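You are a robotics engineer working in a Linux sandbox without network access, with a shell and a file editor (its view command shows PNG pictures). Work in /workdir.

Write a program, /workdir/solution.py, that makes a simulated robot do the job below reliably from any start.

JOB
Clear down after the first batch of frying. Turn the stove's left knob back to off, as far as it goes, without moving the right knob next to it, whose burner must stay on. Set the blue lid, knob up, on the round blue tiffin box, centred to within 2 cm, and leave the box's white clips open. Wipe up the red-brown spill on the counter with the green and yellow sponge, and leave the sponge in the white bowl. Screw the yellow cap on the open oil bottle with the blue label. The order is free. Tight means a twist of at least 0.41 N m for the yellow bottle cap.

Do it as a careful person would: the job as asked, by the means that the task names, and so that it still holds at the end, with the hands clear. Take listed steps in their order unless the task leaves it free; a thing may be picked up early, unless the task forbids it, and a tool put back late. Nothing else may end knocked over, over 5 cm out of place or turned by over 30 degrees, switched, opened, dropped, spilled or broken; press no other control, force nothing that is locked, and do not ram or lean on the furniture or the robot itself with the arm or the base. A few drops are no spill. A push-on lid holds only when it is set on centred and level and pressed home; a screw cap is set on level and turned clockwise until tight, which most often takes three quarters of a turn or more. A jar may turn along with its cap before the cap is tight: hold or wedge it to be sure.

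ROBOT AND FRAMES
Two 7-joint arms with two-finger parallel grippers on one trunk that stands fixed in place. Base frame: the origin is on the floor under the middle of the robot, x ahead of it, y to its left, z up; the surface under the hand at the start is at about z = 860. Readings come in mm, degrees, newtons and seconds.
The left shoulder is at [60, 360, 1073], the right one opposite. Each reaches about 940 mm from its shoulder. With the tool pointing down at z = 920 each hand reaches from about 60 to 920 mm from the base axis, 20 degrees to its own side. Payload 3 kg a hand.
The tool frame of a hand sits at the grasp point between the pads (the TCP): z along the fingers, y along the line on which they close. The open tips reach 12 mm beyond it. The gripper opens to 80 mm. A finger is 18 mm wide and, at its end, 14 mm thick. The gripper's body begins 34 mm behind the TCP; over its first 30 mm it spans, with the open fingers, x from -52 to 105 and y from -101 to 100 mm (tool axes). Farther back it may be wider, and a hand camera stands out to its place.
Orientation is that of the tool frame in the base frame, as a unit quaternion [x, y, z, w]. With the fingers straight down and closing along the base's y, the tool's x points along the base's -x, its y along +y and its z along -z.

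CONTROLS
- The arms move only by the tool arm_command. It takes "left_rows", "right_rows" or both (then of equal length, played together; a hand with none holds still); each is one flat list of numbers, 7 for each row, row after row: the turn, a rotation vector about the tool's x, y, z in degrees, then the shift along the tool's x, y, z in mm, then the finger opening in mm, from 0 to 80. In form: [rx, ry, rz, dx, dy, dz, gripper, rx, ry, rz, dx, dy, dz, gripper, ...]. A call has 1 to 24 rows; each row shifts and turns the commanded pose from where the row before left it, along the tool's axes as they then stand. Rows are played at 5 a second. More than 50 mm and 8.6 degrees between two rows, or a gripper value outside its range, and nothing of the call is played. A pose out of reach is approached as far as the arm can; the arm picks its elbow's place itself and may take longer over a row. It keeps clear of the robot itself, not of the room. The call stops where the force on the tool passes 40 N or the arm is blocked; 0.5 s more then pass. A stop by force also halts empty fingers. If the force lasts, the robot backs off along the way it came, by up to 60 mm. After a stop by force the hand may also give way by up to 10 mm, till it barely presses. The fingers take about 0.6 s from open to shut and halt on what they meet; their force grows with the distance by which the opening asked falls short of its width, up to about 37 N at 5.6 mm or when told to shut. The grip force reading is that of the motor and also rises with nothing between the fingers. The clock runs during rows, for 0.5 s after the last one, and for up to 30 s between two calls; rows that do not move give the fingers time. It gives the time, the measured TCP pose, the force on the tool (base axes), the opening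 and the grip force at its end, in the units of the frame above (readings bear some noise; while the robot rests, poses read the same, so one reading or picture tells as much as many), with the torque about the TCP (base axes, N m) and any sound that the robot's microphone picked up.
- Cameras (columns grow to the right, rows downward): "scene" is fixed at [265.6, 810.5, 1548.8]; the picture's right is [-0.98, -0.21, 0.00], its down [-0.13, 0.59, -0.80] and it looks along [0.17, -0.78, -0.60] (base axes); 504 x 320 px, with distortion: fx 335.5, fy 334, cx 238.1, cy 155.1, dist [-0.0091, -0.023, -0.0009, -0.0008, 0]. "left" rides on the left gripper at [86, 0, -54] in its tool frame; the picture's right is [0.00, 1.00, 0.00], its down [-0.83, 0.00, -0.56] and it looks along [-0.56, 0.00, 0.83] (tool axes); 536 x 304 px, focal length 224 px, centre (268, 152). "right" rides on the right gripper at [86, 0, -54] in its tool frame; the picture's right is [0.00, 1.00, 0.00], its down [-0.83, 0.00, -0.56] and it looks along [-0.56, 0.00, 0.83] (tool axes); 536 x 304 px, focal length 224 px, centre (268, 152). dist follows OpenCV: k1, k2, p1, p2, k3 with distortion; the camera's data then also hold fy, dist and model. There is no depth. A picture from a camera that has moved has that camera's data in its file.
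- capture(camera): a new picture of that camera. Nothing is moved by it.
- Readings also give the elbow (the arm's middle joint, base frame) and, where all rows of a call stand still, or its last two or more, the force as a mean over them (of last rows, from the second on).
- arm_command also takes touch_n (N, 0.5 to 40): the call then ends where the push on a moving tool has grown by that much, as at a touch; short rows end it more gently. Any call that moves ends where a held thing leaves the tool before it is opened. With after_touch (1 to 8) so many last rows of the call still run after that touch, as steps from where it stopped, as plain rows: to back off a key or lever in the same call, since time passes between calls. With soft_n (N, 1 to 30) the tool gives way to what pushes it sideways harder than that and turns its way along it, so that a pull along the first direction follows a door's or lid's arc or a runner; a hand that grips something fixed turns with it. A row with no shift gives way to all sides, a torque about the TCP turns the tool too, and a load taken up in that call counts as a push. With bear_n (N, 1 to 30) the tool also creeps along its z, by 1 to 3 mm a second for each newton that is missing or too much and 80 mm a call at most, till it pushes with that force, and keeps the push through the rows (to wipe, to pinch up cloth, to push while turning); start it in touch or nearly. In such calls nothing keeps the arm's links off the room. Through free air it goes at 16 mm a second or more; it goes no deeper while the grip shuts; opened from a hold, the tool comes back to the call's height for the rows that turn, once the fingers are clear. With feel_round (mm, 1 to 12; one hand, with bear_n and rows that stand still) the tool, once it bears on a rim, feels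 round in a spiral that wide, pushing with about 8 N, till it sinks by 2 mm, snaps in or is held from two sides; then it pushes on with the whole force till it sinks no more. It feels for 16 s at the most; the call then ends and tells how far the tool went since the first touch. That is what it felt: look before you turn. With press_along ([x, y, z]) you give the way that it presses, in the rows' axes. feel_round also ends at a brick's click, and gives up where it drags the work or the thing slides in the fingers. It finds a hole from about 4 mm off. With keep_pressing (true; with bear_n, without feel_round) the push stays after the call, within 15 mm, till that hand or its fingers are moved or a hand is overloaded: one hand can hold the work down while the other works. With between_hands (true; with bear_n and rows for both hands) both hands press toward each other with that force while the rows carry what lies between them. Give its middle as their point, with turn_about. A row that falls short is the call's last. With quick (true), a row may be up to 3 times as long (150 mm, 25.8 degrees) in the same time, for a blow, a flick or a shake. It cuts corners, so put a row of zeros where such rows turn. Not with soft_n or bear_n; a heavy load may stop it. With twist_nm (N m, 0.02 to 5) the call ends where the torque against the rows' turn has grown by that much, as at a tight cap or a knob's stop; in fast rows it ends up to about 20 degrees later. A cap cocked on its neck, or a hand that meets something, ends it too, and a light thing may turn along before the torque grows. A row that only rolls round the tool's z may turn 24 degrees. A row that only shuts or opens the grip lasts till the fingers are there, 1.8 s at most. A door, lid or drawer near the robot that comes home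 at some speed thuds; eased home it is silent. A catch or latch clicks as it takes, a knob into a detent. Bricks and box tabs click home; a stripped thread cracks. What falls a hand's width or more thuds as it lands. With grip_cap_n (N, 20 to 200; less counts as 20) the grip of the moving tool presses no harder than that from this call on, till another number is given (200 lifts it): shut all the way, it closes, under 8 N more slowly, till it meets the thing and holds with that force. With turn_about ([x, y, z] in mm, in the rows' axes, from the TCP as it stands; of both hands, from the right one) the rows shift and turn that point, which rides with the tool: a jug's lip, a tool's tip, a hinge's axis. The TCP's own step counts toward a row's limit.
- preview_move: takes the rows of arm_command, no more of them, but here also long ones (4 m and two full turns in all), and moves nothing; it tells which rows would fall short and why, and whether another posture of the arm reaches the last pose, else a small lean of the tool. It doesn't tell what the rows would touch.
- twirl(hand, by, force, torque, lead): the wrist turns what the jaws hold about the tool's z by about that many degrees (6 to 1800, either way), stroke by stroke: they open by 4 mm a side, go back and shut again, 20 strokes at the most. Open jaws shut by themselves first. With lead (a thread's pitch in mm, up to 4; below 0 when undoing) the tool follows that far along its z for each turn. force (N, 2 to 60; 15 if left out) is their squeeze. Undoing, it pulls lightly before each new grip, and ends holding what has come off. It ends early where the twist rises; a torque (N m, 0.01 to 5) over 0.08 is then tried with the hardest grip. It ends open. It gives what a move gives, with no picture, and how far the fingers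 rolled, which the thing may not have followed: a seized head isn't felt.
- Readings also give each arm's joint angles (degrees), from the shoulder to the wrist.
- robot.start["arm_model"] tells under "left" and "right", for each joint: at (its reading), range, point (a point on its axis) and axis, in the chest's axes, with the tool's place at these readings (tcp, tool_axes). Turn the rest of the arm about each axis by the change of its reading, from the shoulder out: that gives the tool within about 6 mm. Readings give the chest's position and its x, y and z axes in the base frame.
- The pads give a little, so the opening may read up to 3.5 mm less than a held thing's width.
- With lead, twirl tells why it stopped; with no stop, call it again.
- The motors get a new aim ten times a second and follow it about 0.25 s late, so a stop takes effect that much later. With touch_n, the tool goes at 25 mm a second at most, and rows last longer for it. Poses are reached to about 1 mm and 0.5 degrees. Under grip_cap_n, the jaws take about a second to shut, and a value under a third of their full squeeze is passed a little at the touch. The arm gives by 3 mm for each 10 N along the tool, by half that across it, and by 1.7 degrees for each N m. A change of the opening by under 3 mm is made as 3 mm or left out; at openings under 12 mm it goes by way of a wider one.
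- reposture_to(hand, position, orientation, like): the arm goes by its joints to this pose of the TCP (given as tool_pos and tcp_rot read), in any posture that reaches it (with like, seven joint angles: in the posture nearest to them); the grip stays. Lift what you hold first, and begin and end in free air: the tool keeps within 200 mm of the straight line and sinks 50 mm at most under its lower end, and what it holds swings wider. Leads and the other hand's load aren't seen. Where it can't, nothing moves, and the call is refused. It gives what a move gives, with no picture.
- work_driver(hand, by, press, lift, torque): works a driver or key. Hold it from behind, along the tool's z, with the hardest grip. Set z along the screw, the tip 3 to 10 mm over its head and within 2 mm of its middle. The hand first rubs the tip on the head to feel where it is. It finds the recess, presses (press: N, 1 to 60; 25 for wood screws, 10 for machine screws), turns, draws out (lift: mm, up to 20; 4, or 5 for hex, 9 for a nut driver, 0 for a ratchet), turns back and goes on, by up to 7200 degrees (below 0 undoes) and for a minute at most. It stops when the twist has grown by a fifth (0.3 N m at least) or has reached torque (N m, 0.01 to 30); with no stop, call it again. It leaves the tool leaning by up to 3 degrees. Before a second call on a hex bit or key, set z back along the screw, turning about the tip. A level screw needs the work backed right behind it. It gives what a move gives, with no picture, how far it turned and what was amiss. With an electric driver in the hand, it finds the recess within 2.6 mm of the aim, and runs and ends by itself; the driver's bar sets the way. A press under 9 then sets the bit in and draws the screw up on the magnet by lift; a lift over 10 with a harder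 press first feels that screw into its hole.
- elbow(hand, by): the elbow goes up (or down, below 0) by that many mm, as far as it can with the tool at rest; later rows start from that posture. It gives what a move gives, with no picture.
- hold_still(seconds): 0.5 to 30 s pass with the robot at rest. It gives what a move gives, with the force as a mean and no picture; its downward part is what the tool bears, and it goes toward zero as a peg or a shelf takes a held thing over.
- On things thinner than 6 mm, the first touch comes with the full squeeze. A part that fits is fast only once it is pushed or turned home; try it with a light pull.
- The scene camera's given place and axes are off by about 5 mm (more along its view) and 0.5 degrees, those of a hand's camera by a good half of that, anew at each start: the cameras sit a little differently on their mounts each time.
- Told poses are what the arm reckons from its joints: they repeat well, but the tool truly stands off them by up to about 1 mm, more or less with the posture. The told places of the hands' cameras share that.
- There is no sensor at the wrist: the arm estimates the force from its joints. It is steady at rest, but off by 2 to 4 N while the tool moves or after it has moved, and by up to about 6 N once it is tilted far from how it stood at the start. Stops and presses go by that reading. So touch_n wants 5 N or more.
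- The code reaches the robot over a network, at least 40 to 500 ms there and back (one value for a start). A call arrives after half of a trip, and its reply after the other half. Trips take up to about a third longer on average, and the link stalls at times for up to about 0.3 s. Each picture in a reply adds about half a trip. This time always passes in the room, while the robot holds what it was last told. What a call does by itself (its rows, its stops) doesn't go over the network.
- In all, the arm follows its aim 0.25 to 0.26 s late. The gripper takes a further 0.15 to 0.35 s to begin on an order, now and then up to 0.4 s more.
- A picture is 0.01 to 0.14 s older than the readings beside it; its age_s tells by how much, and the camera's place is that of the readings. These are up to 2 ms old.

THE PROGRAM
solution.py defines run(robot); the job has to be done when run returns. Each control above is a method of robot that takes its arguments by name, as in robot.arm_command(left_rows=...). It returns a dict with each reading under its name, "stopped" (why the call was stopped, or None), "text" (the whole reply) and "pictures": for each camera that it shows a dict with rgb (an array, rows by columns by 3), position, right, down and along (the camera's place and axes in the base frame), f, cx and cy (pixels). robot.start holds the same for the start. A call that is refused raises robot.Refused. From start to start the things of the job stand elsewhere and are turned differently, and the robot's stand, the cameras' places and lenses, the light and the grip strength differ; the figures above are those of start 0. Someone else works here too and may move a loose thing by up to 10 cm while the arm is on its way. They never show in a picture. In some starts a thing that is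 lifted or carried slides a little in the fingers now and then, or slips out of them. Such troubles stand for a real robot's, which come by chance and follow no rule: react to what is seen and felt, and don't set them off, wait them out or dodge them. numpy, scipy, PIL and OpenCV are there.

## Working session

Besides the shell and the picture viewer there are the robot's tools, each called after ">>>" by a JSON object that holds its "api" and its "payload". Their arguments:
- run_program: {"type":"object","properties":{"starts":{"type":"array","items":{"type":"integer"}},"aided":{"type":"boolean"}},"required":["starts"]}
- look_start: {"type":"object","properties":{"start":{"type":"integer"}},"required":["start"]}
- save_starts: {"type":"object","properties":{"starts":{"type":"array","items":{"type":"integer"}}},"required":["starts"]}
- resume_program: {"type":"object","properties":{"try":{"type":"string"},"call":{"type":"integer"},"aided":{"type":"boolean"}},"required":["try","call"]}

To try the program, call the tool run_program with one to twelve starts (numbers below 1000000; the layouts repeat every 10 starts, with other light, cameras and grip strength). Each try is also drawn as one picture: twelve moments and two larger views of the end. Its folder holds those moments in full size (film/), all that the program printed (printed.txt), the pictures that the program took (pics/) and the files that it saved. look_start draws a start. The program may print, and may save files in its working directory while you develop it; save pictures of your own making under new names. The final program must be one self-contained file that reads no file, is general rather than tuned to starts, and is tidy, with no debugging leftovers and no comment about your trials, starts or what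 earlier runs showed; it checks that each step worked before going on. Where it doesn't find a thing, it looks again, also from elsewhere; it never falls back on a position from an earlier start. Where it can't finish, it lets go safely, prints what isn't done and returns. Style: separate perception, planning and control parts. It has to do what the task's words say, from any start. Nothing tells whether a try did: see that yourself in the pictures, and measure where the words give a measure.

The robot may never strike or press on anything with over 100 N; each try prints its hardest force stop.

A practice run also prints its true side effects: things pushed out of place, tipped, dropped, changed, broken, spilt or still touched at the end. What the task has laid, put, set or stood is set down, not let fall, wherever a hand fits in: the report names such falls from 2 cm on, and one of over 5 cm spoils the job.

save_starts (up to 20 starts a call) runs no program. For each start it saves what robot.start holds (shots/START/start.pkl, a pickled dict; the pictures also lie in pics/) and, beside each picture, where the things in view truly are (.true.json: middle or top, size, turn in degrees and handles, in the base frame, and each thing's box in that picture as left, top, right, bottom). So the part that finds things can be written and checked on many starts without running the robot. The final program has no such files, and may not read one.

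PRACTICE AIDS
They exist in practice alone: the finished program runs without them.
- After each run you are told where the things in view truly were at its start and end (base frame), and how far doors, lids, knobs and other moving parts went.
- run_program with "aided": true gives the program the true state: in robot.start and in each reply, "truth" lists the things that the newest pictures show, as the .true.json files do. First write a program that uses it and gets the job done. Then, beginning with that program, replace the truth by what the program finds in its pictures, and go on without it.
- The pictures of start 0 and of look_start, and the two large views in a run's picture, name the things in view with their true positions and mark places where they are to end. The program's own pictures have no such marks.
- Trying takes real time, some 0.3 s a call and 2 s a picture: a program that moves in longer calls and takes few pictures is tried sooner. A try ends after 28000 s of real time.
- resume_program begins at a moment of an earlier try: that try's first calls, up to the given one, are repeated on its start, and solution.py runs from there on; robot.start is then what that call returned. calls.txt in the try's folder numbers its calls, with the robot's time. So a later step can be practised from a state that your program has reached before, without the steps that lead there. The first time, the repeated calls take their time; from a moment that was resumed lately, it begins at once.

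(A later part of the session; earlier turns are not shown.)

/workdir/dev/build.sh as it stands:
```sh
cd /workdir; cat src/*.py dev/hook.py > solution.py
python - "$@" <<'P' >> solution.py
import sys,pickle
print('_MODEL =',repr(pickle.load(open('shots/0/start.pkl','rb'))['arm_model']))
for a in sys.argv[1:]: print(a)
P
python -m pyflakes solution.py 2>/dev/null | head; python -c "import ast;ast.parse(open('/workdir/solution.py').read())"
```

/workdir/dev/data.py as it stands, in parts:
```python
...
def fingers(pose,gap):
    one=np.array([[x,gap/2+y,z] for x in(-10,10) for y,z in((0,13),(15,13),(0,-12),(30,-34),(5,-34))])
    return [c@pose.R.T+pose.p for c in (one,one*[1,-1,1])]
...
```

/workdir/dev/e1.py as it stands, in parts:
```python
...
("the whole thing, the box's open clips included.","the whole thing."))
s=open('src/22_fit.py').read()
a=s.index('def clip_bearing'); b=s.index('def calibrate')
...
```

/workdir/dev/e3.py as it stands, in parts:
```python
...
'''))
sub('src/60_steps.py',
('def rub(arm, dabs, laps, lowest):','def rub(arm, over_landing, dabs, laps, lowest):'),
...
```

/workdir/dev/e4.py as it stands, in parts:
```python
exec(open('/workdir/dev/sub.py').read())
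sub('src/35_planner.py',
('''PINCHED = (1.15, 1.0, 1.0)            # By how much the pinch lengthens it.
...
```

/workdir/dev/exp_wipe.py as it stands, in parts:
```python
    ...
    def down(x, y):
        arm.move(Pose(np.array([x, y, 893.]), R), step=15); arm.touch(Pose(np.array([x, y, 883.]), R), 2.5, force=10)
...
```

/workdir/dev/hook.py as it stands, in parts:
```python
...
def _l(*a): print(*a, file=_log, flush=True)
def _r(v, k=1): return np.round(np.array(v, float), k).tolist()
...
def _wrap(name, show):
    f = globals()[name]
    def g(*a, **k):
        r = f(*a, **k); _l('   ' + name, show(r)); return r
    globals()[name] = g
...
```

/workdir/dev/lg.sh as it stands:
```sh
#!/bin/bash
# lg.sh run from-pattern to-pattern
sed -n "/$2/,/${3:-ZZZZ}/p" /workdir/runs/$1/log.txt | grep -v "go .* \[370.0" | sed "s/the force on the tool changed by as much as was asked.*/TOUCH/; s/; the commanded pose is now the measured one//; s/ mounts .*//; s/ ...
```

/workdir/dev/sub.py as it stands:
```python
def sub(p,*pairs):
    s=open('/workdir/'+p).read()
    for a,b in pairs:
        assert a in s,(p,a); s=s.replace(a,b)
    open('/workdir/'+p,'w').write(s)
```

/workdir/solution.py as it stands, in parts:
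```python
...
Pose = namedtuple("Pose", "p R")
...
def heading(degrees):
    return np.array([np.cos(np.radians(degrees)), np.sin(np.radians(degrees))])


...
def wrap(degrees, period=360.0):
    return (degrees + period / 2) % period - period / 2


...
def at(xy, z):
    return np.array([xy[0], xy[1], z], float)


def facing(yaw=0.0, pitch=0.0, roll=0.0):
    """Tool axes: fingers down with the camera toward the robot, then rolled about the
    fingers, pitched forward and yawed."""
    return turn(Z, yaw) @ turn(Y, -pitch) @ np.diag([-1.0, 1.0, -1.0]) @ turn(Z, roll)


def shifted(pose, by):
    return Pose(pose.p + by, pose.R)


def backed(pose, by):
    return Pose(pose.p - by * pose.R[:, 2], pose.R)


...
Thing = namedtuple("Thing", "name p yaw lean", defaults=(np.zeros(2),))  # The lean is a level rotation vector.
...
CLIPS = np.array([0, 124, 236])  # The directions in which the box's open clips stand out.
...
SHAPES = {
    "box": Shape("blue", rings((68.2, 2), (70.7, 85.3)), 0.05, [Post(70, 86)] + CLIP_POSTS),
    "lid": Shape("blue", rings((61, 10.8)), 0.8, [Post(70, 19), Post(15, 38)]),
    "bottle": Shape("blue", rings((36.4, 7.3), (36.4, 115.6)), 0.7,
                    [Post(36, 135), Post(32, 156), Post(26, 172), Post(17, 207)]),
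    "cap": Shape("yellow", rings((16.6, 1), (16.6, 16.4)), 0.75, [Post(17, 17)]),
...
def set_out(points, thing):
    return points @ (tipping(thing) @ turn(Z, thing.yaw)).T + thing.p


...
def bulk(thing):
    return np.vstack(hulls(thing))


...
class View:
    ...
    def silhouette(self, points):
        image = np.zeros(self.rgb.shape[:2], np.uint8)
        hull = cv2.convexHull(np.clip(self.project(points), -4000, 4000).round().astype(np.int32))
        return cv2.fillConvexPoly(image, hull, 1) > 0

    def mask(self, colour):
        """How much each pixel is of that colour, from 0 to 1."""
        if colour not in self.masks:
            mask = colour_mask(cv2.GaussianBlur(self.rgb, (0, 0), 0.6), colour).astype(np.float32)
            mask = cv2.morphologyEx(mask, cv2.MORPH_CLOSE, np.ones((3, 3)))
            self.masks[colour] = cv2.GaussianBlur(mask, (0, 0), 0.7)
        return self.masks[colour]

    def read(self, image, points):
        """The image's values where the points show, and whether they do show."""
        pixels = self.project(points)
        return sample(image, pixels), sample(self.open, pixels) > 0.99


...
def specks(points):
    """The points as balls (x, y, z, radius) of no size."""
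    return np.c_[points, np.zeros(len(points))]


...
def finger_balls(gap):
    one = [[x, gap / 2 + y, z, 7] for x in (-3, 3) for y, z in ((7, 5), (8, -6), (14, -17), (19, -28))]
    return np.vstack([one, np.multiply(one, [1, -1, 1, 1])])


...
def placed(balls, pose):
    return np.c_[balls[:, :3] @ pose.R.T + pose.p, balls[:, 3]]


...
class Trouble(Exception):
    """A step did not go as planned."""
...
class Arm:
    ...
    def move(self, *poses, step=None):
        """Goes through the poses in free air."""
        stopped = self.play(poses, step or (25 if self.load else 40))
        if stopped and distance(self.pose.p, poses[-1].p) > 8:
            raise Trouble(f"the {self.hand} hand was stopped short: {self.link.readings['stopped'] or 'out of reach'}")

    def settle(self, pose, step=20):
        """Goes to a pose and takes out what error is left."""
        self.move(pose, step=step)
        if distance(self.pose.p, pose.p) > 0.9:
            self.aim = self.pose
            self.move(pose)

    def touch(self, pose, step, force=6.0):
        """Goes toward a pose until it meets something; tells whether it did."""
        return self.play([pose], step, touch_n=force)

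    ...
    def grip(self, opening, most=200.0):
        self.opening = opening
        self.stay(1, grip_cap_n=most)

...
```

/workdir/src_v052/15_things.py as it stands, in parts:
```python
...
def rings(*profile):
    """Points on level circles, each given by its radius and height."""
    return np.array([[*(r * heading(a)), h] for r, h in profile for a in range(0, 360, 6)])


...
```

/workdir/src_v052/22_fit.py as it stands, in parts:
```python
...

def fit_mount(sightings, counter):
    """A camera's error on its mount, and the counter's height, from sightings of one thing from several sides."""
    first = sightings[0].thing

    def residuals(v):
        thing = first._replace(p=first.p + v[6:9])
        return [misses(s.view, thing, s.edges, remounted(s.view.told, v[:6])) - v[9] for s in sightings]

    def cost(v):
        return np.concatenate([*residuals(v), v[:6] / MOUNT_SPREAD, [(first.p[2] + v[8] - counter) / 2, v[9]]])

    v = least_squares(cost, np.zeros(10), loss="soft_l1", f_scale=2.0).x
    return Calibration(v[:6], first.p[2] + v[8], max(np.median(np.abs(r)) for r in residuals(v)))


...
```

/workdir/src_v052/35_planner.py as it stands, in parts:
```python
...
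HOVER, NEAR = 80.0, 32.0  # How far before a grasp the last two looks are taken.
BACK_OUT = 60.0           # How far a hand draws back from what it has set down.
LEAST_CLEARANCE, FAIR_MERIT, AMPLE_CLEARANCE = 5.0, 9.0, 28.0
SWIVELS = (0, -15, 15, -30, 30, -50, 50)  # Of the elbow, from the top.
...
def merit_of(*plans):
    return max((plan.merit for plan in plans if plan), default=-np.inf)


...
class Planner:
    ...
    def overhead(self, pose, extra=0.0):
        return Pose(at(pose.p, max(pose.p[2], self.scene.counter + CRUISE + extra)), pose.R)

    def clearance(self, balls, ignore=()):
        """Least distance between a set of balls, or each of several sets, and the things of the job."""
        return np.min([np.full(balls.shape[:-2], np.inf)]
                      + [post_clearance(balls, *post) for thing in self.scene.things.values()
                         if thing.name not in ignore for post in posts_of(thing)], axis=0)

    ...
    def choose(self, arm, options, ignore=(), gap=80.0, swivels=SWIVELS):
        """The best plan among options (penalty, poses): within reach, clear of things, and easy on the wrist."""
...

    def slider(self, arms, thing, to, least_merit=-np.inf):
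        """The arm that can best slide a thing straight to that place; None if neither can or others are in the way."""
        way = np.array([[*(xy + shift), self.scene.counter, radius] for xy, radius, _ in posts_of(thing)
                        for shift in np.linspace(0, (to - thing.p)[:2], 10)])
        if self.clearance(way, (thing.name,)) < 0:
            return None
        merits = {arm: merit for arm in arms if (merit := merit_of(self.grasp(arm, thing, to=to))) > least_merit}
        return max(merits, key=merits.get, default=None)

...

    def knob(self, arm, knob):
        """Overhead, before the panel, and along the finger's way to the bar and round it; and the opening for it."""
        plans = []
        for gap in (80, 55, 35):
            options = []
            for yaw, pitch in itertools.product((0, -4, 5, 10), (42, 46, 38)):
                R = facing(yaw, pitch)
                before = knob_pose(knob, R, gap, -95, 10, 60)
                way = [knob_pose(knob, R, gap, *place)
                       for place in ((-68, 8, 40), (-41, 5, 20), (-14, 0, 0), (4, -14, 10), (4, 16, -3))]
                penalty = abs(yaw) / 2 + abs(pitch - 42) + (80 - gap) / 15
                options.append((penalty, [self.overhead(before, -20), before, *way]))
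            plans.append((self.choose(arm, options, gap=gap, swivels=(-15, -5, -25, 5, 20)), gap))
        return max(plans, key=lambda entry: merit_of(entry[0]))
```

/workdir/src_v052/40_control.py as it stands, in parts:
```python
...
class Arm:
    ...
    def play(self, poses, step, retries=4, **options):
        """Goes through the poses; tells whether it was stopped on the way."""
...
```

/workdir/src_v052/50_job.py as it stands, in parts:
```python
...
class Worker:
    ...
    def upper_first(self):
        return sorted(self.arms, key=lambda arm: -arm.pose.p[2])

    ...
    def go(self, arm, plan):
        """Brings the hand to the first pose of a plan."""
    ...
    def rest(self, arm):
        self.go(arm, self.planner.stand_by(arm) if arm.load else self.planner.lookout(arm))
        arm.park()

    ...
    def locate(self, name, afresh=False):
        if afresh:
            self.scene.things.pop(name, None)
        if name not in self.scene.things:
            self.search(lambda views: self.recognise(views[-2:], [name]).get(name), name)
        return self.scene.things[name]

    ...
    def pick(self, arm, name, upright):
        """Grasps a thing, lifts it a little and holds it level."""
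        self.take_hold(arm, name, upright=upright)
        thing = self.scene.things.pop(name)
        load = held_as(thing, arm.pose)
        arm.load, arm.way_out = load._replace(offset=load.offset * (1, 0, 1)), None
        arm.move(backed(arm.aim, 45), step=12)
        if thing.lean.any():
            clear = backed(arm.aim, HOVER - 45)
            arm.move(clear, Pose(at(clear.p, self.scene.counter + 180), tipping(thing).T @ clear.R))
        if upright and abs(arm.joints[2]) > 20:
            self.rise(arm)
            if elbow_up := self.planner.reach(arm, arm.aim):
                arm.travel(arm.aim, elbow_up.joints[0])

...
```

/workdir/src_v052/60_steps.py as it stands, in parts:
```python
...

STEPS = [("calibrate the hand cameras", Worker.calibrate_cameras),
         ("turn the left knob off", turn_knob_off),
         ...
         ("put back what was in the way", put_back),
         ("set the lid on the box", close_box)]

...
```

View /workdir/dev/b.png

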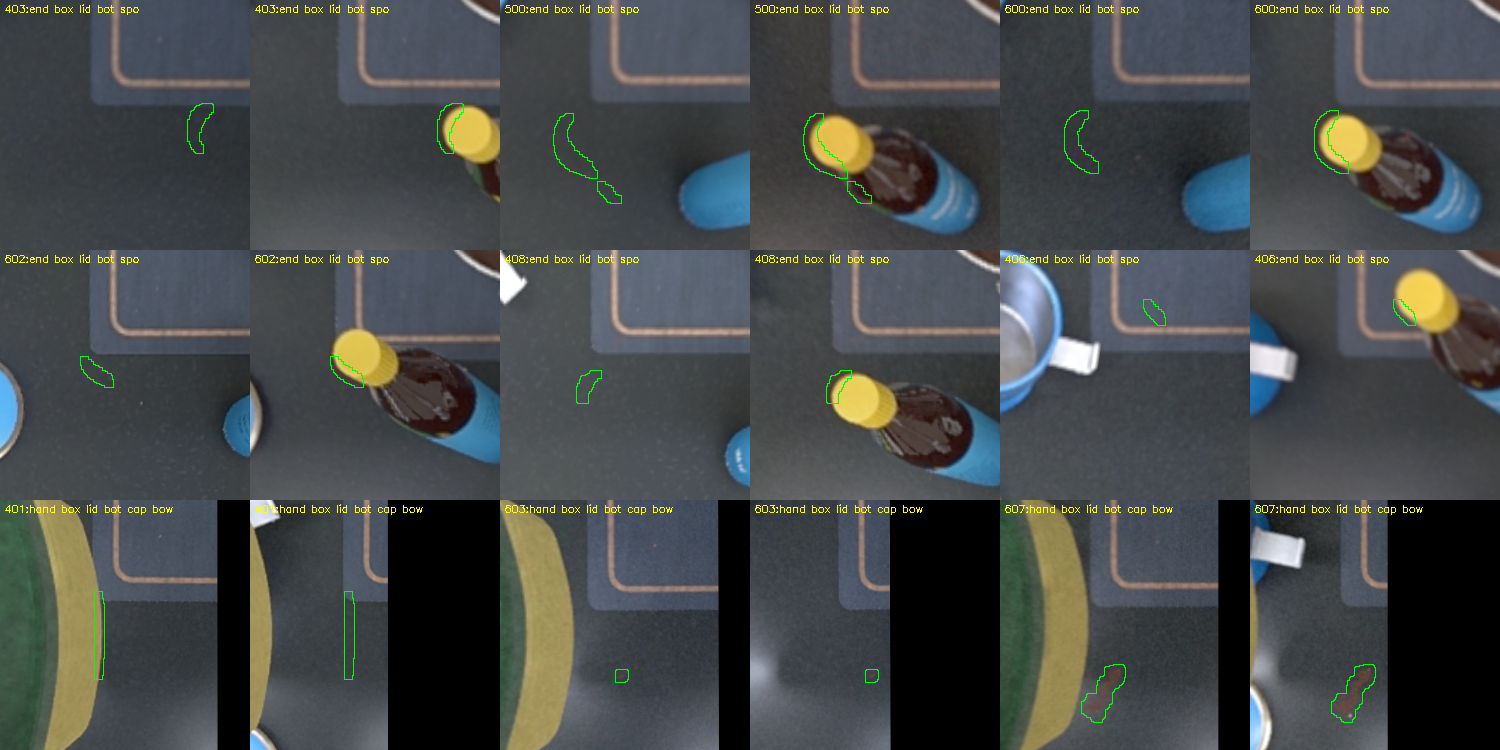

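```bash
cd /workdir && python - <<'E'
exec(open('/workdir/dev/sub.py').read())
sub('src/35_planner.py',
('''    def slider(self, arms, thing, to, least_merit=-np.inf):
''','''    def draw_out(self, arm):
        """The shift along the counter that a load needs before it can be lifted, if it lies under a clip."""
        load, hand = specks(arm.load.points), np.vstack([arm.model.hand, finger_balls(arm.gap)])

        def worth(shift):
            drawing = [shifted(arm.aim, share * shift) for share in (0.5, 1)]
            lifting = [backed(drawing[-1], share * LIFT) for share in (0.3, 0.6, 1)]
            load_room = self.clearance(np.vstack([placed(load, pose) for pose in lifting]))
            hand_room = self.clearance(np.vstack([placed(hand, pose) for pose in drawing + lifting]))
            return min(load_room, hand_room + 5, 8) - np.linalg.norm(shift) / 20

        return max((at(size * heading(toward), 0) for size in range(0, 91, 15) for toward in range(0, 360, 20)), key=worth)

    def slider(self, arms, thing, to, least_merit=-np.inf):
'''),
('''BACK_OUT = 60.0           # How far a hand draws back from what it has set down.
''','''LIFT = 45.0               # How far a thing is lifted at first.
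BACK_OUT = 60.0           # How far a hand draws back from what it has set down.
'''),
('''    def knob(self, arm, knob):
''','''    def press_clip(self, arm, box, toward):
        """Overhead, over the clip that stands out that way, and just over where it lies when open, for shut fingers."""
        options = []
        for off in range(-45, 46, 15):
            pose = Pose(box.p + at(100 * heading(toward), 63), facing(toward + 180 + off))
            options.append((abs(off) / 10, [self.overhead(pose), shifted(pose, 60 * Z), pose]))
        return self.choose(arm, options, ("box",), gap=0)

    def knob(self, arm, knob):
'''))
sub('src/50_job.py',
('''        arm.move(backed(arm.aim, 45), step=12)
        if thing.lean.any():
            clear = backed(arm.aim, HOVER - 45)
''','''        if not thing.lean.any() and (shift := self.planner.draw_out(arm)).any():
            arm.move(shifted(arm.aim, 3 * Z), shifted(arm.aim, 3 * Z + shift), step=6)
        arm.move(backed(arm.aim, LIFT), step=12)
        if thing.lean.any():
            clear = backed(arm.aim, HOVER - LIFT)
'''))
sub('src/22_fit.py',
('''def fit_mount(sightings, counter):
''','''def raised_clips(views, box, lid):
    """The directions of the clips whose ends are missing, in some view, from where they lie when open."""
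    end = np.array([[out, across, 46] for out in (102, 109, 116) for across in (-8, 0, 8)])
    body = np.vstack([set_out(SHAPES["box"].points, box), bulk(lid)])
    raised = set()
    for view, toward in itertools.product(views, box.yaw + CLIPS):
        points = set_out(end, box._replace(yaw=toward))
        white, shows = view.read(view.mask("white"), points)
        if shows.all() and not view.read(view.silhouette(body) * 1.0, points)[0].any() and white.mean() < 0.4:
            raised.add(toward)
    return raised


def fit_mount(sightings, counter):
'''))
sub('src/60_steps.py',
('''STEPS = [''','''def open_clips(worker):
    """Looks at the clips, and pushes down any that has been raised."""
    box, lid = map(worker.locate, ("box", "lid"))

    def look():
        for arm in worker.upper_first():
            worker.rest(arm)
        return raised_clips([arm.view() for arm in worker.arms], box, lid)

    raised = look()
    for toward in raised:
        plans = {arm: worker.planner.press_clip(arm, box, toward) for arm in worker.arms}
        arm = max(plans, key=lambda arm: merit_of(plans[arm]))
        worker.go(arm, plans[arm])
        arm.grip(0)
        arm.settle(plans[arm].poses[1])
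        arm.touch(plans[arm].poses[2], 3)
        worker.rest(arm)
    if raised and look():
        raise Trouble("a clip is still raised")


STEPS = ['''),
('''("set the lid on the box", close_box)]''','''("set the lid on the box", close_box),
         ("leave the box's clips open", open_clips)]'''))
E
cat src/*.py > solution.py; python dev/lint.py
cat > dev/t36.py <<'E'
import sys,pickle,numpy as np
sys.path.insert(0,'/workdir'); sys.path.insert(0,'/workdir/dev'); import solution as S
from t33 import view
res=pickle.load(open('/workdir/dev/stains.pk','rb'))
end = np.array([[out, across, 46] for out in (102, 109, 116) for across in (-8, 0, 8)])
for k,o in res.items():
    ds,th=o['end']; vs=[view(d) for d in ds]; box=th['box']; lid=S.Thing('lid',box.p+81*S.Z,0)
    body = np.vstack([S.set_out(S.SHAPES["box"].points, box), S.bulk(lid)]); s=''
    for t in box.yaw+S.CLIPS:
        s+=' | %4.0f'%S.wrap(t)
        for v in vs:
            p=S.set_out(end,box._replace(yaw=t)); w,sh=v.read(v.mask('white'),p)
            s+=' %.2f'%w.mean() if sh.all() and not v.read(v.silhouette(body)*1.,p)[0].any() else '  -- '
    print(k,s,S.raised_clips(vs,box,lid) or '')
E
python dev/t36.py
```

```text
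attrs never read set()
400  | -171 1.00 0.95 |  -47  --  0.80 |   65 1.00  --  
401  |   60 1.00  --  | -176 1.00 1.00 |  -64  --  0.72 
402  |   25  --   --  |  149 0.99 0.67 |  -99 1.00  --  
403  |   86 0.99  --  | -150 1.00  --  |  -38  --  0.98 
404  |    1  --   --  |  125 0.59 1.00 | -123 1.00  --  
405  |  -72 0.99 0.98 |   52 1.00  --  |  164 1.00  --  
406  |   24  --   --  |  148 1.00  --  | -100 1.00  --  
407  |   23  --   --  |  147 1.00  --  | -101 1.00  --  
408  |  -13  --  0.97 |  111 1.00  --  | -137 1.00  --  
409  |   43  --   --  |  167 1.00  --  |  -81 1.00  --  
410  | -171 1.00 0.99 |  -47  --  0.96 |   65 1.00  --  
411  |   61 1.00  --  | -175 1.00 0.99 |  -63  --  0.96 
500  | -171 1.00 0.80 |  -47  --  0.64 |   65 1.00  --  
501  |   61 1.00  --  | -175 1.00 0.69 |  -63  --  0.81 
502  |   26  --   --  |  150  --  0.81 |  -98 1.00  --  
503  |   88 1.00  --  | -148 1.00  --  |  -36  --  0.90 
504  |    1  --  0.99 |  125 0.82 1.00 | -123 1.00  --  
505  |  -73 1.00 0.66 |   51 1.00  --  |  163 1.00 0.99 
506  |   25  --   --  |  149 0.99  --  |  -99 1.00  --  
507  |   23  --   --  |  147 1.00  --  | -101 1.00  --  
508  |  -13  --  0.99 |  111 1.00  --  | -137 0.99  --  
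509  |   43  --   --  |  167 1.00  --  |  -81 1.00  --  
510  | -170 1.00 0.96 |  -46  --  1.00 |   66 1.00  --  
511  |   60 1.00  --  | -176 1.00 0.99 |  -64  --  0.71 
600  | -172 1.00 1.00 |  -48  --  0.75 |   64 1.00  --  
601  |   60 1.00  --  | -176 1.00 0.91 |  -64  --  0.66 
602  |   27  --   --  |  151 1.00 1.00 |  -97 0.99  --  
603  |   88 1.00  --  | -148 1.00  --  |  -36  --  0.96 
604  |    0  --  1.00 |  124 1.00 1.00 | -124 0.96  --  
605  |  -73 1.00 0.71 |   51 1.00  --  |  163 1.00 1.00 
606  |   24  --   --  |  148 1.00  --  | -100 1.00  --  
607  |   23  --   --  |  147 1.00  --  | -101 1.00  --  
608  |  -14  --  0.92 |  110 1.00  --  | -138 1.00  --  
609  |   43  --   --  |  167 1.00  --  |  -81 1.00  --  
610  | -170 1.00 0.98 |  -46  --  1.00 |   66 1.00  --  
611  |   61 1.00  --  | -175 1.00 0.93 |  -63  --  0.87 
```

```bash
cd /workdir && python - <<'E'
exec(open('/workdir/dev/sub.py').read())
sub('src/22_fit.py',
('def raised_clips(views, box, lid):','def raised_clips(views, box):'),
('''    body = np.vstack([set_out(SHAPES["box"].points, box), bulk(lid)])
''','''    with_lid = set_out(rings((71, 0), (71, 100), (15, 120)), box)
'''),
('view.silhouette(body) * 1.0','view.silhouette(with_lid) * 1.0'))
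sub('src/60_steps.py',
('''    box, lid = map(worker.locate, ("box", "lid"))
''','''    box = worker.locate("box")
'''),
('''worker.arms], box, lid)''','''worker.arms], box)'''))
E
cat >> dev/hook.py <<'E'
_wrap('raised_clips', str)
_draw = Planner.draw_out
def _draw2(self, arm):
    r = _draw(self, arm); _l('   draw_out', _r(r))
    if r.any(): print('draw_out', arm.load.name, _r(r))
    return r
Planner.draw_out = _draw2
E
bash dev/build.sh '_ONLY=[0,6,7]'
```

```text
(no output)
```

>>> {"api": "resume_program", "payload": {"try": "056_start607", "call": 186}}

```text
start 607: the program ran to its end; ended at 1003 s after 302 calls; force stops 0; side effects: none; picture: runs/057_start607/film.png
truly, at the start (base frame, mm): left stove knob middle [934.0, 105.0, 906.0], turned to 90.0 degrees (shut 0.0, open 170.0); tiffin lid middle [385.0, 274.0, 879.0], turned 87.0 degrees; blue tiffin box middle [599.0, 272.0, 903.0], turned 19.0 degrees; sponge middle [311.0, 110.0, 876.0]; blue oil bottle middle [358.0, -104.0, 961.0], turned -94.0 degrees; right stove knob middle [934.0, 15.0, 906.0], turned to 90.0 degrees (shut 0.0, open 170.0); back tiffin clip middle [515.0, 326.0, 906.0], turned to 100.0 degrees (shut 0.0, open 100.0); front tiffin clip middle [580.0, 174.0, 906.0], turned to 100.0 degrees (shut 0.0, open 100.0); kadai pan middle [674.0, -140.0, 908.0], turned -90.0 degrees; side tiffin clip middle [691.0, 311.0, 906.0], turned to 100.0 degrees (shut 0.0, open 100.0); salt jar lid middle [879.0, -156.0, 967.0], turned -90.0 degrees; mustard cup middle [602.0, -301.0, 885.0], turned -90.0 degrees; coriander cup middle [663.0, -311.0, 885.0], turned -90.0 degrees; spice spoon middle [687.0, -381.0, 907.0], turned -110.0 degrees; cumin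 cup middle [562.0, -350.0, 885.0], turned -90.0 degrees; chilli cup middle [624.0, -359.0, 885.0], turned -90.0 degrees
truly, at the end (base frame, mm): left stove knob middle [934.0, 105.0, 906.0], turned to -0.0 degrees (shut 0.0, open 170.0); tiffin lid middle [600.0, 272.0, 960.0], turned 89.0 degrees; blue tiffin box middle [599.0, 272.0, 903.0], turned 19.0 degrees; sponge middle [318.0, -315.0, 900.0]; mixing bowl top [318.0, -315.0, 868.0], turned -141.0 degrees; blue oil bottle middle [358.0, -100.0, 961.0], turned -105.0 degrees; right stove knob middle [934.0, 15.0, 906.0], turned to 90.0 degrees (shut 0.0, open 170.0); yellow bottle cap middle [358.0, -100.0, 1057.0], turned -103.0 degrees; cereal bowl middle [318.0, -315.0, 894.0], turned -141.0 degrees; back tiffin clip middle [515.0, 326.0, 906.0], turned to 100.0 degrees (shut 0.0, open 100.0)
truly, parts that move: left stove knob turns from 0 (shut) to 170 (open) degrees: 90 at the start, -0 to 90 on the way, -0 at the end; right stove knob turns from 0 (shut) to 170 (open) degrees: 90 at the start, 90 to 90 on the way, 90 at the end; back tiffin clip turns from 0 (shut) to 100 (open) degrees: 100 at the start, 100 to 100 on the way, 100 at the end; front tiffin clip turns from 0 (shut) to 100 (open) degrees: 100 at the start, 100 to 100 on the way, 100 at the end; side tiffin clip turns from 0 (shut) to 100 (open) degrees: 100 at the start, 100 to 100 on the way, 100 at the end; left counter cupboard door turns from 0 (shut) to 108 (open) degrees: 0 at the start, 0 to 0 on the way, 0 at the end; second counter unit drawer slides from 0 (shut) to 475 (open) mm: 0 at the start, 0 to 0 on the way, 0 at the end
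Trying to calibrate the hand cameras: the bowl is not to be seen.
Trying to calibrate the hand cameras: the bowl is not to be seen.
Trying to calibrate the hand cameras: the bowl is not to be seen.
Trying to calibrate the hand cameras: the bowl is not to be seen.
Trying to calibrate the hand cameras: the bowl is not to be seen.
Trying to calibrate the hand cameras: the bowl is not to be seen.
Trying to calibrate the hand cameras: the bowl is not to be seen.
NOT DONE: calibrate the hand cameras.
draw_out lid [-23.0, 19.3, 0.0]
Done: set the lid on the box.
Done: leave the box's clips open.
calls 302 cpu 227
```

```bash
cd /workdir && bash dev/build.sh '_ONLY=[0,8]' 'def _seed(w):
    w.scene.note(Thing("box", np.array([599.,272,860]), 23.)); w.scene.note(Thing("lid", np.array([598.,272,941]), 0.)); w.scene.note(Thing("bottle", np.array([358.,-100,860]), 0.))
STEPS[0:0]=[("seed", _seed)]'
```

```text
(no output)
```

>>> {"api": "resume_program", "payload": {"try": "056_start607", "call": 210}}

```text
start 607: the program ran to its end; ended at 447 s after 4 calls; force stops 0; side effects: none; picture: runs/058_start607/film.png
truly, at the start (base frame, mm): left stove knob middle [934.0, 105.0, 906.0], turned to 90.0 degrees (shut 0.0, open 170.0); tiffin lid middle [385.0, 274.0, 879.0], turned 87.0 degrees; blue tiffin box middle [599.0, 272.0, 903.0], turned 19.0 degrees; sponge middle [311.0, 110.0, 876.0]; blue oil bottle middle [358.0, -104.0, 961.0], turned -94.0 degrees; right stove knob middle [934.0, 15.0, 906.0], turned to 90.0 degrees (shut 0.0, open 170.0); back tiffin clip middle [515.0, 326.0, 906.0], turned to 100.0 degrees (shut 0.0, open 100.0); front tiffin clip middle [580.0, 174.0, 906.0], turned to 100.0 degrees (shut 0.0, open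 100.0); kadai pan middle [674.0, -140.0, 908.0], turned -90.0 degrees; side tiffin clip middle [691.0, 311.0, 906.0], turned to 100.0 degrees (shut 0.0, open 100.0); salt jar lid middle [879.0, -156.0, 967.0], turned -90.0 degrees; mustard cup middle [602.0, -301.0, 885.0], turned -90.0 degrees; coriander cup middle [663.0, -311.0, 885.0], turned -90.0 degrees; spice spoon middle [687.0, -381.0, 907.0], turned -110.0 degrees; cumin cup middle [562.0, -350.0, 885.0], turned -90.0 degrees; chilli cup middle [624.0, -359.0, 885.0], turned -90.0 degrees
truly, at the end (base frame, mm): left stove knob middle [934.0, 105.0, 906.0], turned to -0.0 degrees (shut 0.0, open 170.0); tiffin lid middle [433.0, 322.0, 879.0], turned 93.0 degrees; blue tiffin box middle [599.0, 272.0, 903.0], turned 19.0 degrees; sponge middle [318.0, -315.0, 900.0]; mixing bowl top [318.0, -315.0, 868.0], turned -141.0 degrees; blue oil bottle middle [358.0, -100.0, 961.0], turned -105.0 degrees; right stove knob middle [934.0, 15.0, 906.0], turned to 90.0 degrees (shut 0.0, open 170.0); yellow bottle cap middle [358.0, -100.0, 1057.0], turned -103.0 degrees; cereal bowl middle [318.0, -315.0, 894.0], turned -141.0 degrees; back tiffin clip middle [515.0, 326.0, 906.0], turned to 100.0 degrees (shut 0.0, open 100.0)
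truly, parts that move: left stove knob turns from 0 (shut) to 170 (open) degrees: 90 at the start, -0 to 90 on the way, -0 at the end; right stove knob turns from 0 (shut) to 170 (open) degrees: 90 at the start, 90 to 90 on the way, 90 at the end; back tiffin clip turns from 0 (shut) to 100 (open) degrees: 100 at the start, 100 to 100 on the way, 100 at the end; front tiffin clip turns from 0 (shut) to 100 (open) degrees: 100 at the start, 100 to 100 on the way, 100 at the end; side tiffin clip turns from 0 (shut) to 100 (open) degrees: 100 at the start, 100 to 100 on the way, 100 at the end; second counter unit drawer slides from 0 (shut) to 475 (open) mm: 0 at the start, 0 to 0 on the way, 0 at the end
Done: seed.
Done: leave the box's clips open.
calls 4 cpu 0
```

```bash
cd /workdir && bash dev/build.sh '_ONLY=[6,7]' 'Planner.draw_out = lambda s, a: np.zeros(3)'
```

```text
(no output)
```

>>> {"api": "resume_program", "payload": {"try": "056_start607", "call": 186}}

```text
start 607: the program ran to its end; ended at 535 s after 79 calls; force stops 0; side effects: none; picture: runs/059_start607/film.png
truly, at the start (base frame, mm): left stove knob middle [934.0, 105.0, 906.0], turned to 90.0 degrees (shut 0.0, open 170.0); tiffin lid middle [385.0, 274.0, 879.0], turned 87.0 degrees; blue tiffin box middle [599.0, 272.0, 903.0], turned 19.0 degrees; sponge middle [311.0, 110.0, 876.0]; blue oil bottle middle [358.0, -104.0, 961.0], turned -94.0 degrees; right stove knob middle [934.0, 15.0, 906.0], turned to 90.0 degrees (shut 0.0, open 170.0); back tiffin clip middle [515.0, 326.0, 906.0], turned to 100.0 degrees (shut 0.0, open 100.0); front tiffin clip middle [580.0, 174.0, 906.0], turned to 100.0 degrees (shut 0.0, open 100.0); kadai pan middle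 [674.0, -140.0, 908.0], turned -90.0 degrees; side tiffin clip middle [691.0, 311.0, 906.0], turned to 100.0 degrees (shut 0.0, open 100.0); salt jar lid middle [879.0, -156.0, 967.0], turned -90.0 degrees; mustard cup middle [602.0, -301.0, 885.0], turned -90.0 degrees; coriander cup middle [663.0, -311.0, 885.0], turned -90.0 degrees; spice spoon middle [687.0, -381.0, 907.0], turned -110.0 degrees; cumin cup middle [562.0, -350.0, 885.0], turned -90.0 degrees; chilli cup middle [624.0, -359.0, 885.0], turned -90.0 degrees
truly, at the end (base frame, mm): left stove knob middle [934.0, 105.0, 906.0], turned to -0.0 degrees (shut 0.0, open 170.0); tiffin lid middle [606.0, 268.0, 960.0], turned 89.0 degrees; blue tiffin box middle [605.0, 268.0, 903.0], turned 19.0 degrees; sponge middle [318.0, -315.0, 900.0]; mixing bowl top [318.0, -315.0, 868.0], turned -141.0 degrees; blue oil bottle middle [358.0, -100.0, 961.0], turned -105.0 degrees; right stove knob middle [934.0, 15.0, 906.0], turned to 90.0 degrees (shut 0.0, open 170.0); yellow bottle cap middle [358.0, -100.0, 1057.0], turned -103.0 degrees; cereal bowl middle [318.0, -315.0, 894.0], turned -141.0 degrees; back tiffin clip middle [521.0, 323.0, 908.0], turned to 94.9 degrees (shut 0.0, open 100.0)
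truly, parts that move: left stove knob turns from 0 (shut) to 170 (open) degrees: 90 at the start, -0 to 90 on the way, -0 at the end; right stove knob turns from 0 (shut) to 170 (open) degrees: 90 at the start, 90 to 90 on the way, 90 at the end; back tiffin clip turns from 0 (shut) to 100 (open) degrees: 100 at the start, 40.3 to 100 on the way, 94.9 at the end; front tiffin clip turns from 0 (shut) to 100 (open) degrees: 100 at the start, 100 to 100 on the way, 100 at the end; side tiffin clip turns from 0 (shut) to 100 (open) degrees: 100 at the start, 100 to 100 on the way, 100 at the end; second counter unit drawer slides from 0 (shut) to 475 (open) mm: 0 at the start, 0 to 0 on the way, 0 at the end; top counter unit drawer slides from 0 (shut) to 475 (open) mm: 0 at the start, 0 to 0 on the way, 0 at the end
Done: set the lid on the box.
Trying to leave the box's clips open: a clip is still raised.
Trying to leave the box's clips open: a clip is still raised.
Done: leave the box's clips open.
calls 79 cpu 25
```

```bash
cd /workdir && W=190 dev/lg.sh 059_start607 "= leave the box" "ZZZ" | grep -v "shot"; ls runs/059_start607/pics/*.png | tail -14 | sed 's/.*\///' | tr '\n' ' '
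```

```text
===== leave the box's clips open after call 41
42 t484 l n2  [590.9,266,1124.9] gap 60.4 0.0 F [-1,-1,-0] q [11,-7,0,121,-7,59,-134] 
43 t488 repos l n0  [370.1,309.8,1290.3] gap 60.4 0.1 F [0,1,-1] q [7,-32,0,115,1,108,8] 
   raised_clips {np.float64(147.0)}
   go left merit 3 [516.2,325.7,923] yaw -33 tilt 0 [4,-17,0,129,0,68,-28]
46 t490 repos l n0  [516.3,325.7,1124.6] gap 60.4 0.1 F [-1,-0,0] q [4,-17,0,129,0,68,-28] 
47 t492 l n1 {'grip_cap_n': 200.0} [516,325.8,1125.1] gap 0.0 29.2 F [-0,0,-1] q [4,-17,0,129,0,68,-28] 
48 t494 l n8  [516.3,325.9,982.7] gap 0.0 29.5 F [-0,-1,1] q [4,-8,0,142,0,46,-28] 
49 t496 l n20 {'touch_n': 6.0} [516.2,325.8,964.5] gap 0.0 29.5 F [-0,-0,-0] q [4,-6,0,143,0,43,-28] stopped in row 8 (left hand): TOUCH
50 t498 l n5  [515.5,326.3,1125.6] gap 0.0 29.2 F [-0,-0,1] q [4,-17,0,129,0,68,-28] 
51 t500 repos l n0  [370,309.9,1290] gap 0.0 29.3 F [0,-2,-0] q [7,-32,0,116,1,108,8] 
   raised_clips {np.float64(147.0)}
TROUBLE a clip is still raised
54 t502 l n1 {'grip_cap_n': 200.0} [370,310,1290.1] gap 60.4 0.0 F [0,-2,-0] q [7,-32,0,116,1,108,8] 
55 t503 r n1 {'grip_cap_n': 200.0} [370,-309.8,1289.4] gap 79.8 0.0 F [1,-0,1] q [7,-32,0,116,2,108,7] 
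===== leave the box's clips open after call 55
   raised_clips {np.float64(147.0)}
   go left merit 3 [516.2,325.7,923] yaw -33 tilt 0 [4,-17,0,129,0,68,-28]
58 t505 repos l n0  [516.8,325.7,1124.4] gap 60.4 0.0 F [-1,0,0] q [4,-17,0,129,0,68,-28] 
59 t507 l n1 {'grip_cap_n': 200.0} [516.6,325.8,1124.6] gap 0.0 29.4 F [-1,-0,-0] q [4,-17,0,129,0,68,-28] 
60 t509 l n8  [516.3,325.3,982.8] gap 0.0 29.7 F [0,-1,0] q [4,-8,0,142,0,46,-28] 
61 t512 l n20 {'touch_n': 6.0} [515.9,325.6,960.2] gap 0.0 29.4 F [-0,-1,1] q [4,-5,0,143,0,42,-28] stopped in row 9 (left hand): TOUCH
62 t513 l n5  [516.2,326.1,1125.9] gap 0.0 29.7 F [-1,-0,-0] q [4,-17,0,129,0,68,-28] 
63 t515 repos l n0  [369.6,309.9,1290.6] gap 0.0 30.0 F [-1,0,0] q [7,-32,0,116,1,108,8] 
   raised_clips {np.float64(147.0)}
TROUBLE a clip is still raised
66 t517 l n1 {'grip_cap_n': 200.0} [369.7,309.7,1290.5] gap 60.4 0.2 F [-1,0,-0] q [7,-32,0,115,1,108,8] 
67 t518 r n1 {'grip_cap_n': 200.0} [370,-309.8,1289.4] gap 79.8 0.1 F [1,-0,-1] q [7,-32,0,116,2,108,7] 
===== leave the box's clips open after call 67
   raised_clips {np.float64(147.0)}
   go left merit 3 [516.2,325.7,923] yaw -33 tilt 0 [4,-17,0,129,0,68,-28]
70 t520 repos l n0  [516.7,325.8,1124.9] gap 60.4 0.1 F [0,-2,-0] q [4,-17,0,129,0,68,-28] 
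71 t522 l n1 {'grip_cap_n': 200.0} [516.6,325.8,1125] gap 0.0 27.9 F [0,-2,-0] q [4,-17,0,129,0,68,-28] 
72 t524 l n8  [516.3,325.5,982.4] gap 0.0 28.1 F [-0,-0,1] q [4,-8,0,142,0,46,-28] 
73 t528 l n20 {'touch_n': 6.0} [516.5,325.9,922.7] gap 0.0 27.3 F [0,-0,0] q [4,-1,0,144,0,36,-28] 
74 t530 l n6  [515.8,325.3,1124.8] gap 0.0 27.4 F [-1,-0,0] q [4,-17,0,129,0,68,-28] 
75 t532 repos l n0  [369.9,310,1290.7] gap 0.0 28.0 F [-2,-1,-0] q [7,-32,0,116,2,108,8] 
   raised_clips set()
78 t534 l n1 {'grip_cap_n': 200.0} [370.1,309.9,1290.5] gap 60.4 0.0 F [-2,-1,-0] q [7,-32,0,115,2,108,8] 
79 t535 r n1 {'grip_cap_n': 200.0} [370,-309.8,1289.4] gap 79.8 0.0 F [1,-1,1] q [7,-32,0,116,2,108,7] 
258_left.png 265_left.png 268_left.png 269_right.png 276_left.png 277_right.png 280_left.png 281_right.png 289_left.png 290_right.png 293_left.png 294_right.png 302_left.png 303_right.png 
```

```bash
cd /workdir && python - <<'E'
exec(open('/workdir/dev/sub.py').read())
sub('src/35_planner.py',
('''        """Overhead, over the clip that stands out that way, and just over where it lies when open, for shut fingers."""
        options = []
        for off in range(-45, 46, 15):
            pose = Pose(box.p + at(100 * heading(toward), 63), facing(toward + 180 + off))
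            options.append((abs(off) / 10, [self.overhead(pose), shifted(pose, 60 * Z), pose]))
''','''        """For shut fingers: overhead, over the clip that stands out that way, and along the arc on which it opens."""
        options = []
        for off in range(-45, 46, 15):
            way = [Pose(box.p + at(out * heading(toward), up), facing(toward + 180 + off))
                   for out, up in ((88, 125), (88, 102), (106, 84), (106, 61))]
            options.append((abs(off) / 10, [self.overhead(way[0]), *way]))
'''))
sub('src/60_steps.py',
('''        arm.touch(plans[arm].poses[2], 3)
''','''        arm.play(plans[arm].poses[2:], 3.5, touch_n=10)
'''))
E
bash dev/build.sh '_ONLY=[6,7]' 'Planner.draw_out = lambda s, a: np.zeros(3)'
```

```text
(no output)
```

>>> {"api": "resume_program", "payload": {"try": "056_start607", "call": 186}}

```text
start 607: the program ran to its end; ended at 549 s after 83 calls; force stops 0; side effects: tiffin clip1 was changed; picture: runs/060_start607/film.png
truly, at the start (base frame, mm): left stove knob middle [934.0, 105.0, 906.0], turned to 90.0 degrees (shut 0.0, open 170.0); tiffin lid middle [385.0, 274.0, 879.0], turned 87.0 degrees; blue tiffin box middle [599.0, 272.0, 903.0], turned 19.0 degrees; sponge middle [311.0, 110.0, 876.0]; blue oil bottle middle [358.0, -104.0, 961.0], turned -94.0 degrees; right stove knob middle [934.0, 15.0, 906.0], turned to 90.0 degrees (shut 0.0, open 170.0); back tiffin clip middle [515.0, 326.0, 906.0], turned to 100.0 degrees (shut 0.0, open 100.0); front tiffin clip middle [580.0, 174.0, 906.0], turned to 100.0 degrees (shut 0.0, open 100.0); kadai pan middle [674.0, -140.0, 908.0], turned -90.0 degrees; side tiffin clip middle [691.0, 311.0, 906.0], turned to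 100.0 degrees (shut 0.0, open 100.0); salt jar lid middle [879.0, -156.0, 967.0], turned -90.0 degrees; mustard cup middle [602.0, -301.0, 885.0], turned -90.0 degrees; coriander cup middle [663.0, -311.0, 885.0], turned -90.0 degrees; spice spoon middle [687.0, -381.0, 907.0], turned -110.0 degrees; cumin cup middle [562.0, -350.0, 885.0], turned -90.0 degrees; chilli cup middle [624.0, -359.0, 885.0], turned -90.0 degrees
truly, at the end (base frame, mm): left stove knob middle [934.0, 105.0, 906.0], turned to -0.0 degrees (shut 0.0, open 170.0); tiffin lid middle [599.0, 272.0, 960.0], turned 95.0 degrees; blue tiffin box middle [599.0, 272.0, 903.0], turned 19.0 degrees; sponge middle [318.0, -315.0, 900.0]; mixing bowl top [318.0, -315.0, 868.0], turned -141.0 degrees; blue oil bottle middle [358.0, -100.0, 961.0], turned -105.0 degrees; right stove knob middle [934.0, 15.0, 906.0], turned to 90.0 degrees (shut 0.0, open 170.0); yellow bottle cap middle [358.0, -100.0, 1057.0], turned -103.0 degrees; back tiffin clip middle [516.0, 325.0, 922.0], turned to 66.1 degrees (shut 0.0, open 100.0); cereal bowl middle [318.0, -315.0, 894.0], turned -141.0 degrees
truly, parts that move: left stove knob turns from 0 (shut) to 170 (open) degrees: 90 at the start, -0 to 90 on the way, -0 at the end; right stove knob turns from 0 (shut) to 170 (open) degrees: 90 at the start, 90 to 90 on the way, 90 at the end; back tiffin clip turns from 0 (shut) to 100 (open) degrees: 100 at the start, 66.1 to 100 on the way, 66.1 at the end; front tiffin clip turns from 0 (shut) to 100 (open) degrees: 100 at the start, 100 to 100 on the way, 100 at the end; side tiffin clip turns from 0 (shut) to 100 (open) degrees: 100 at the start, 100 to 100 on the way, 100 at the end; second counter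 unit drawer slides from 0 (shut) to 475 (open) mm: 0 at the start, 0 to 0 on the way, 0 at the end
Trying to set the lid on the box: the lid slipped out of the left hand.
Done: set the lid on the box.
Done: leave the box's clips open.
calls 83 cpu 39
```

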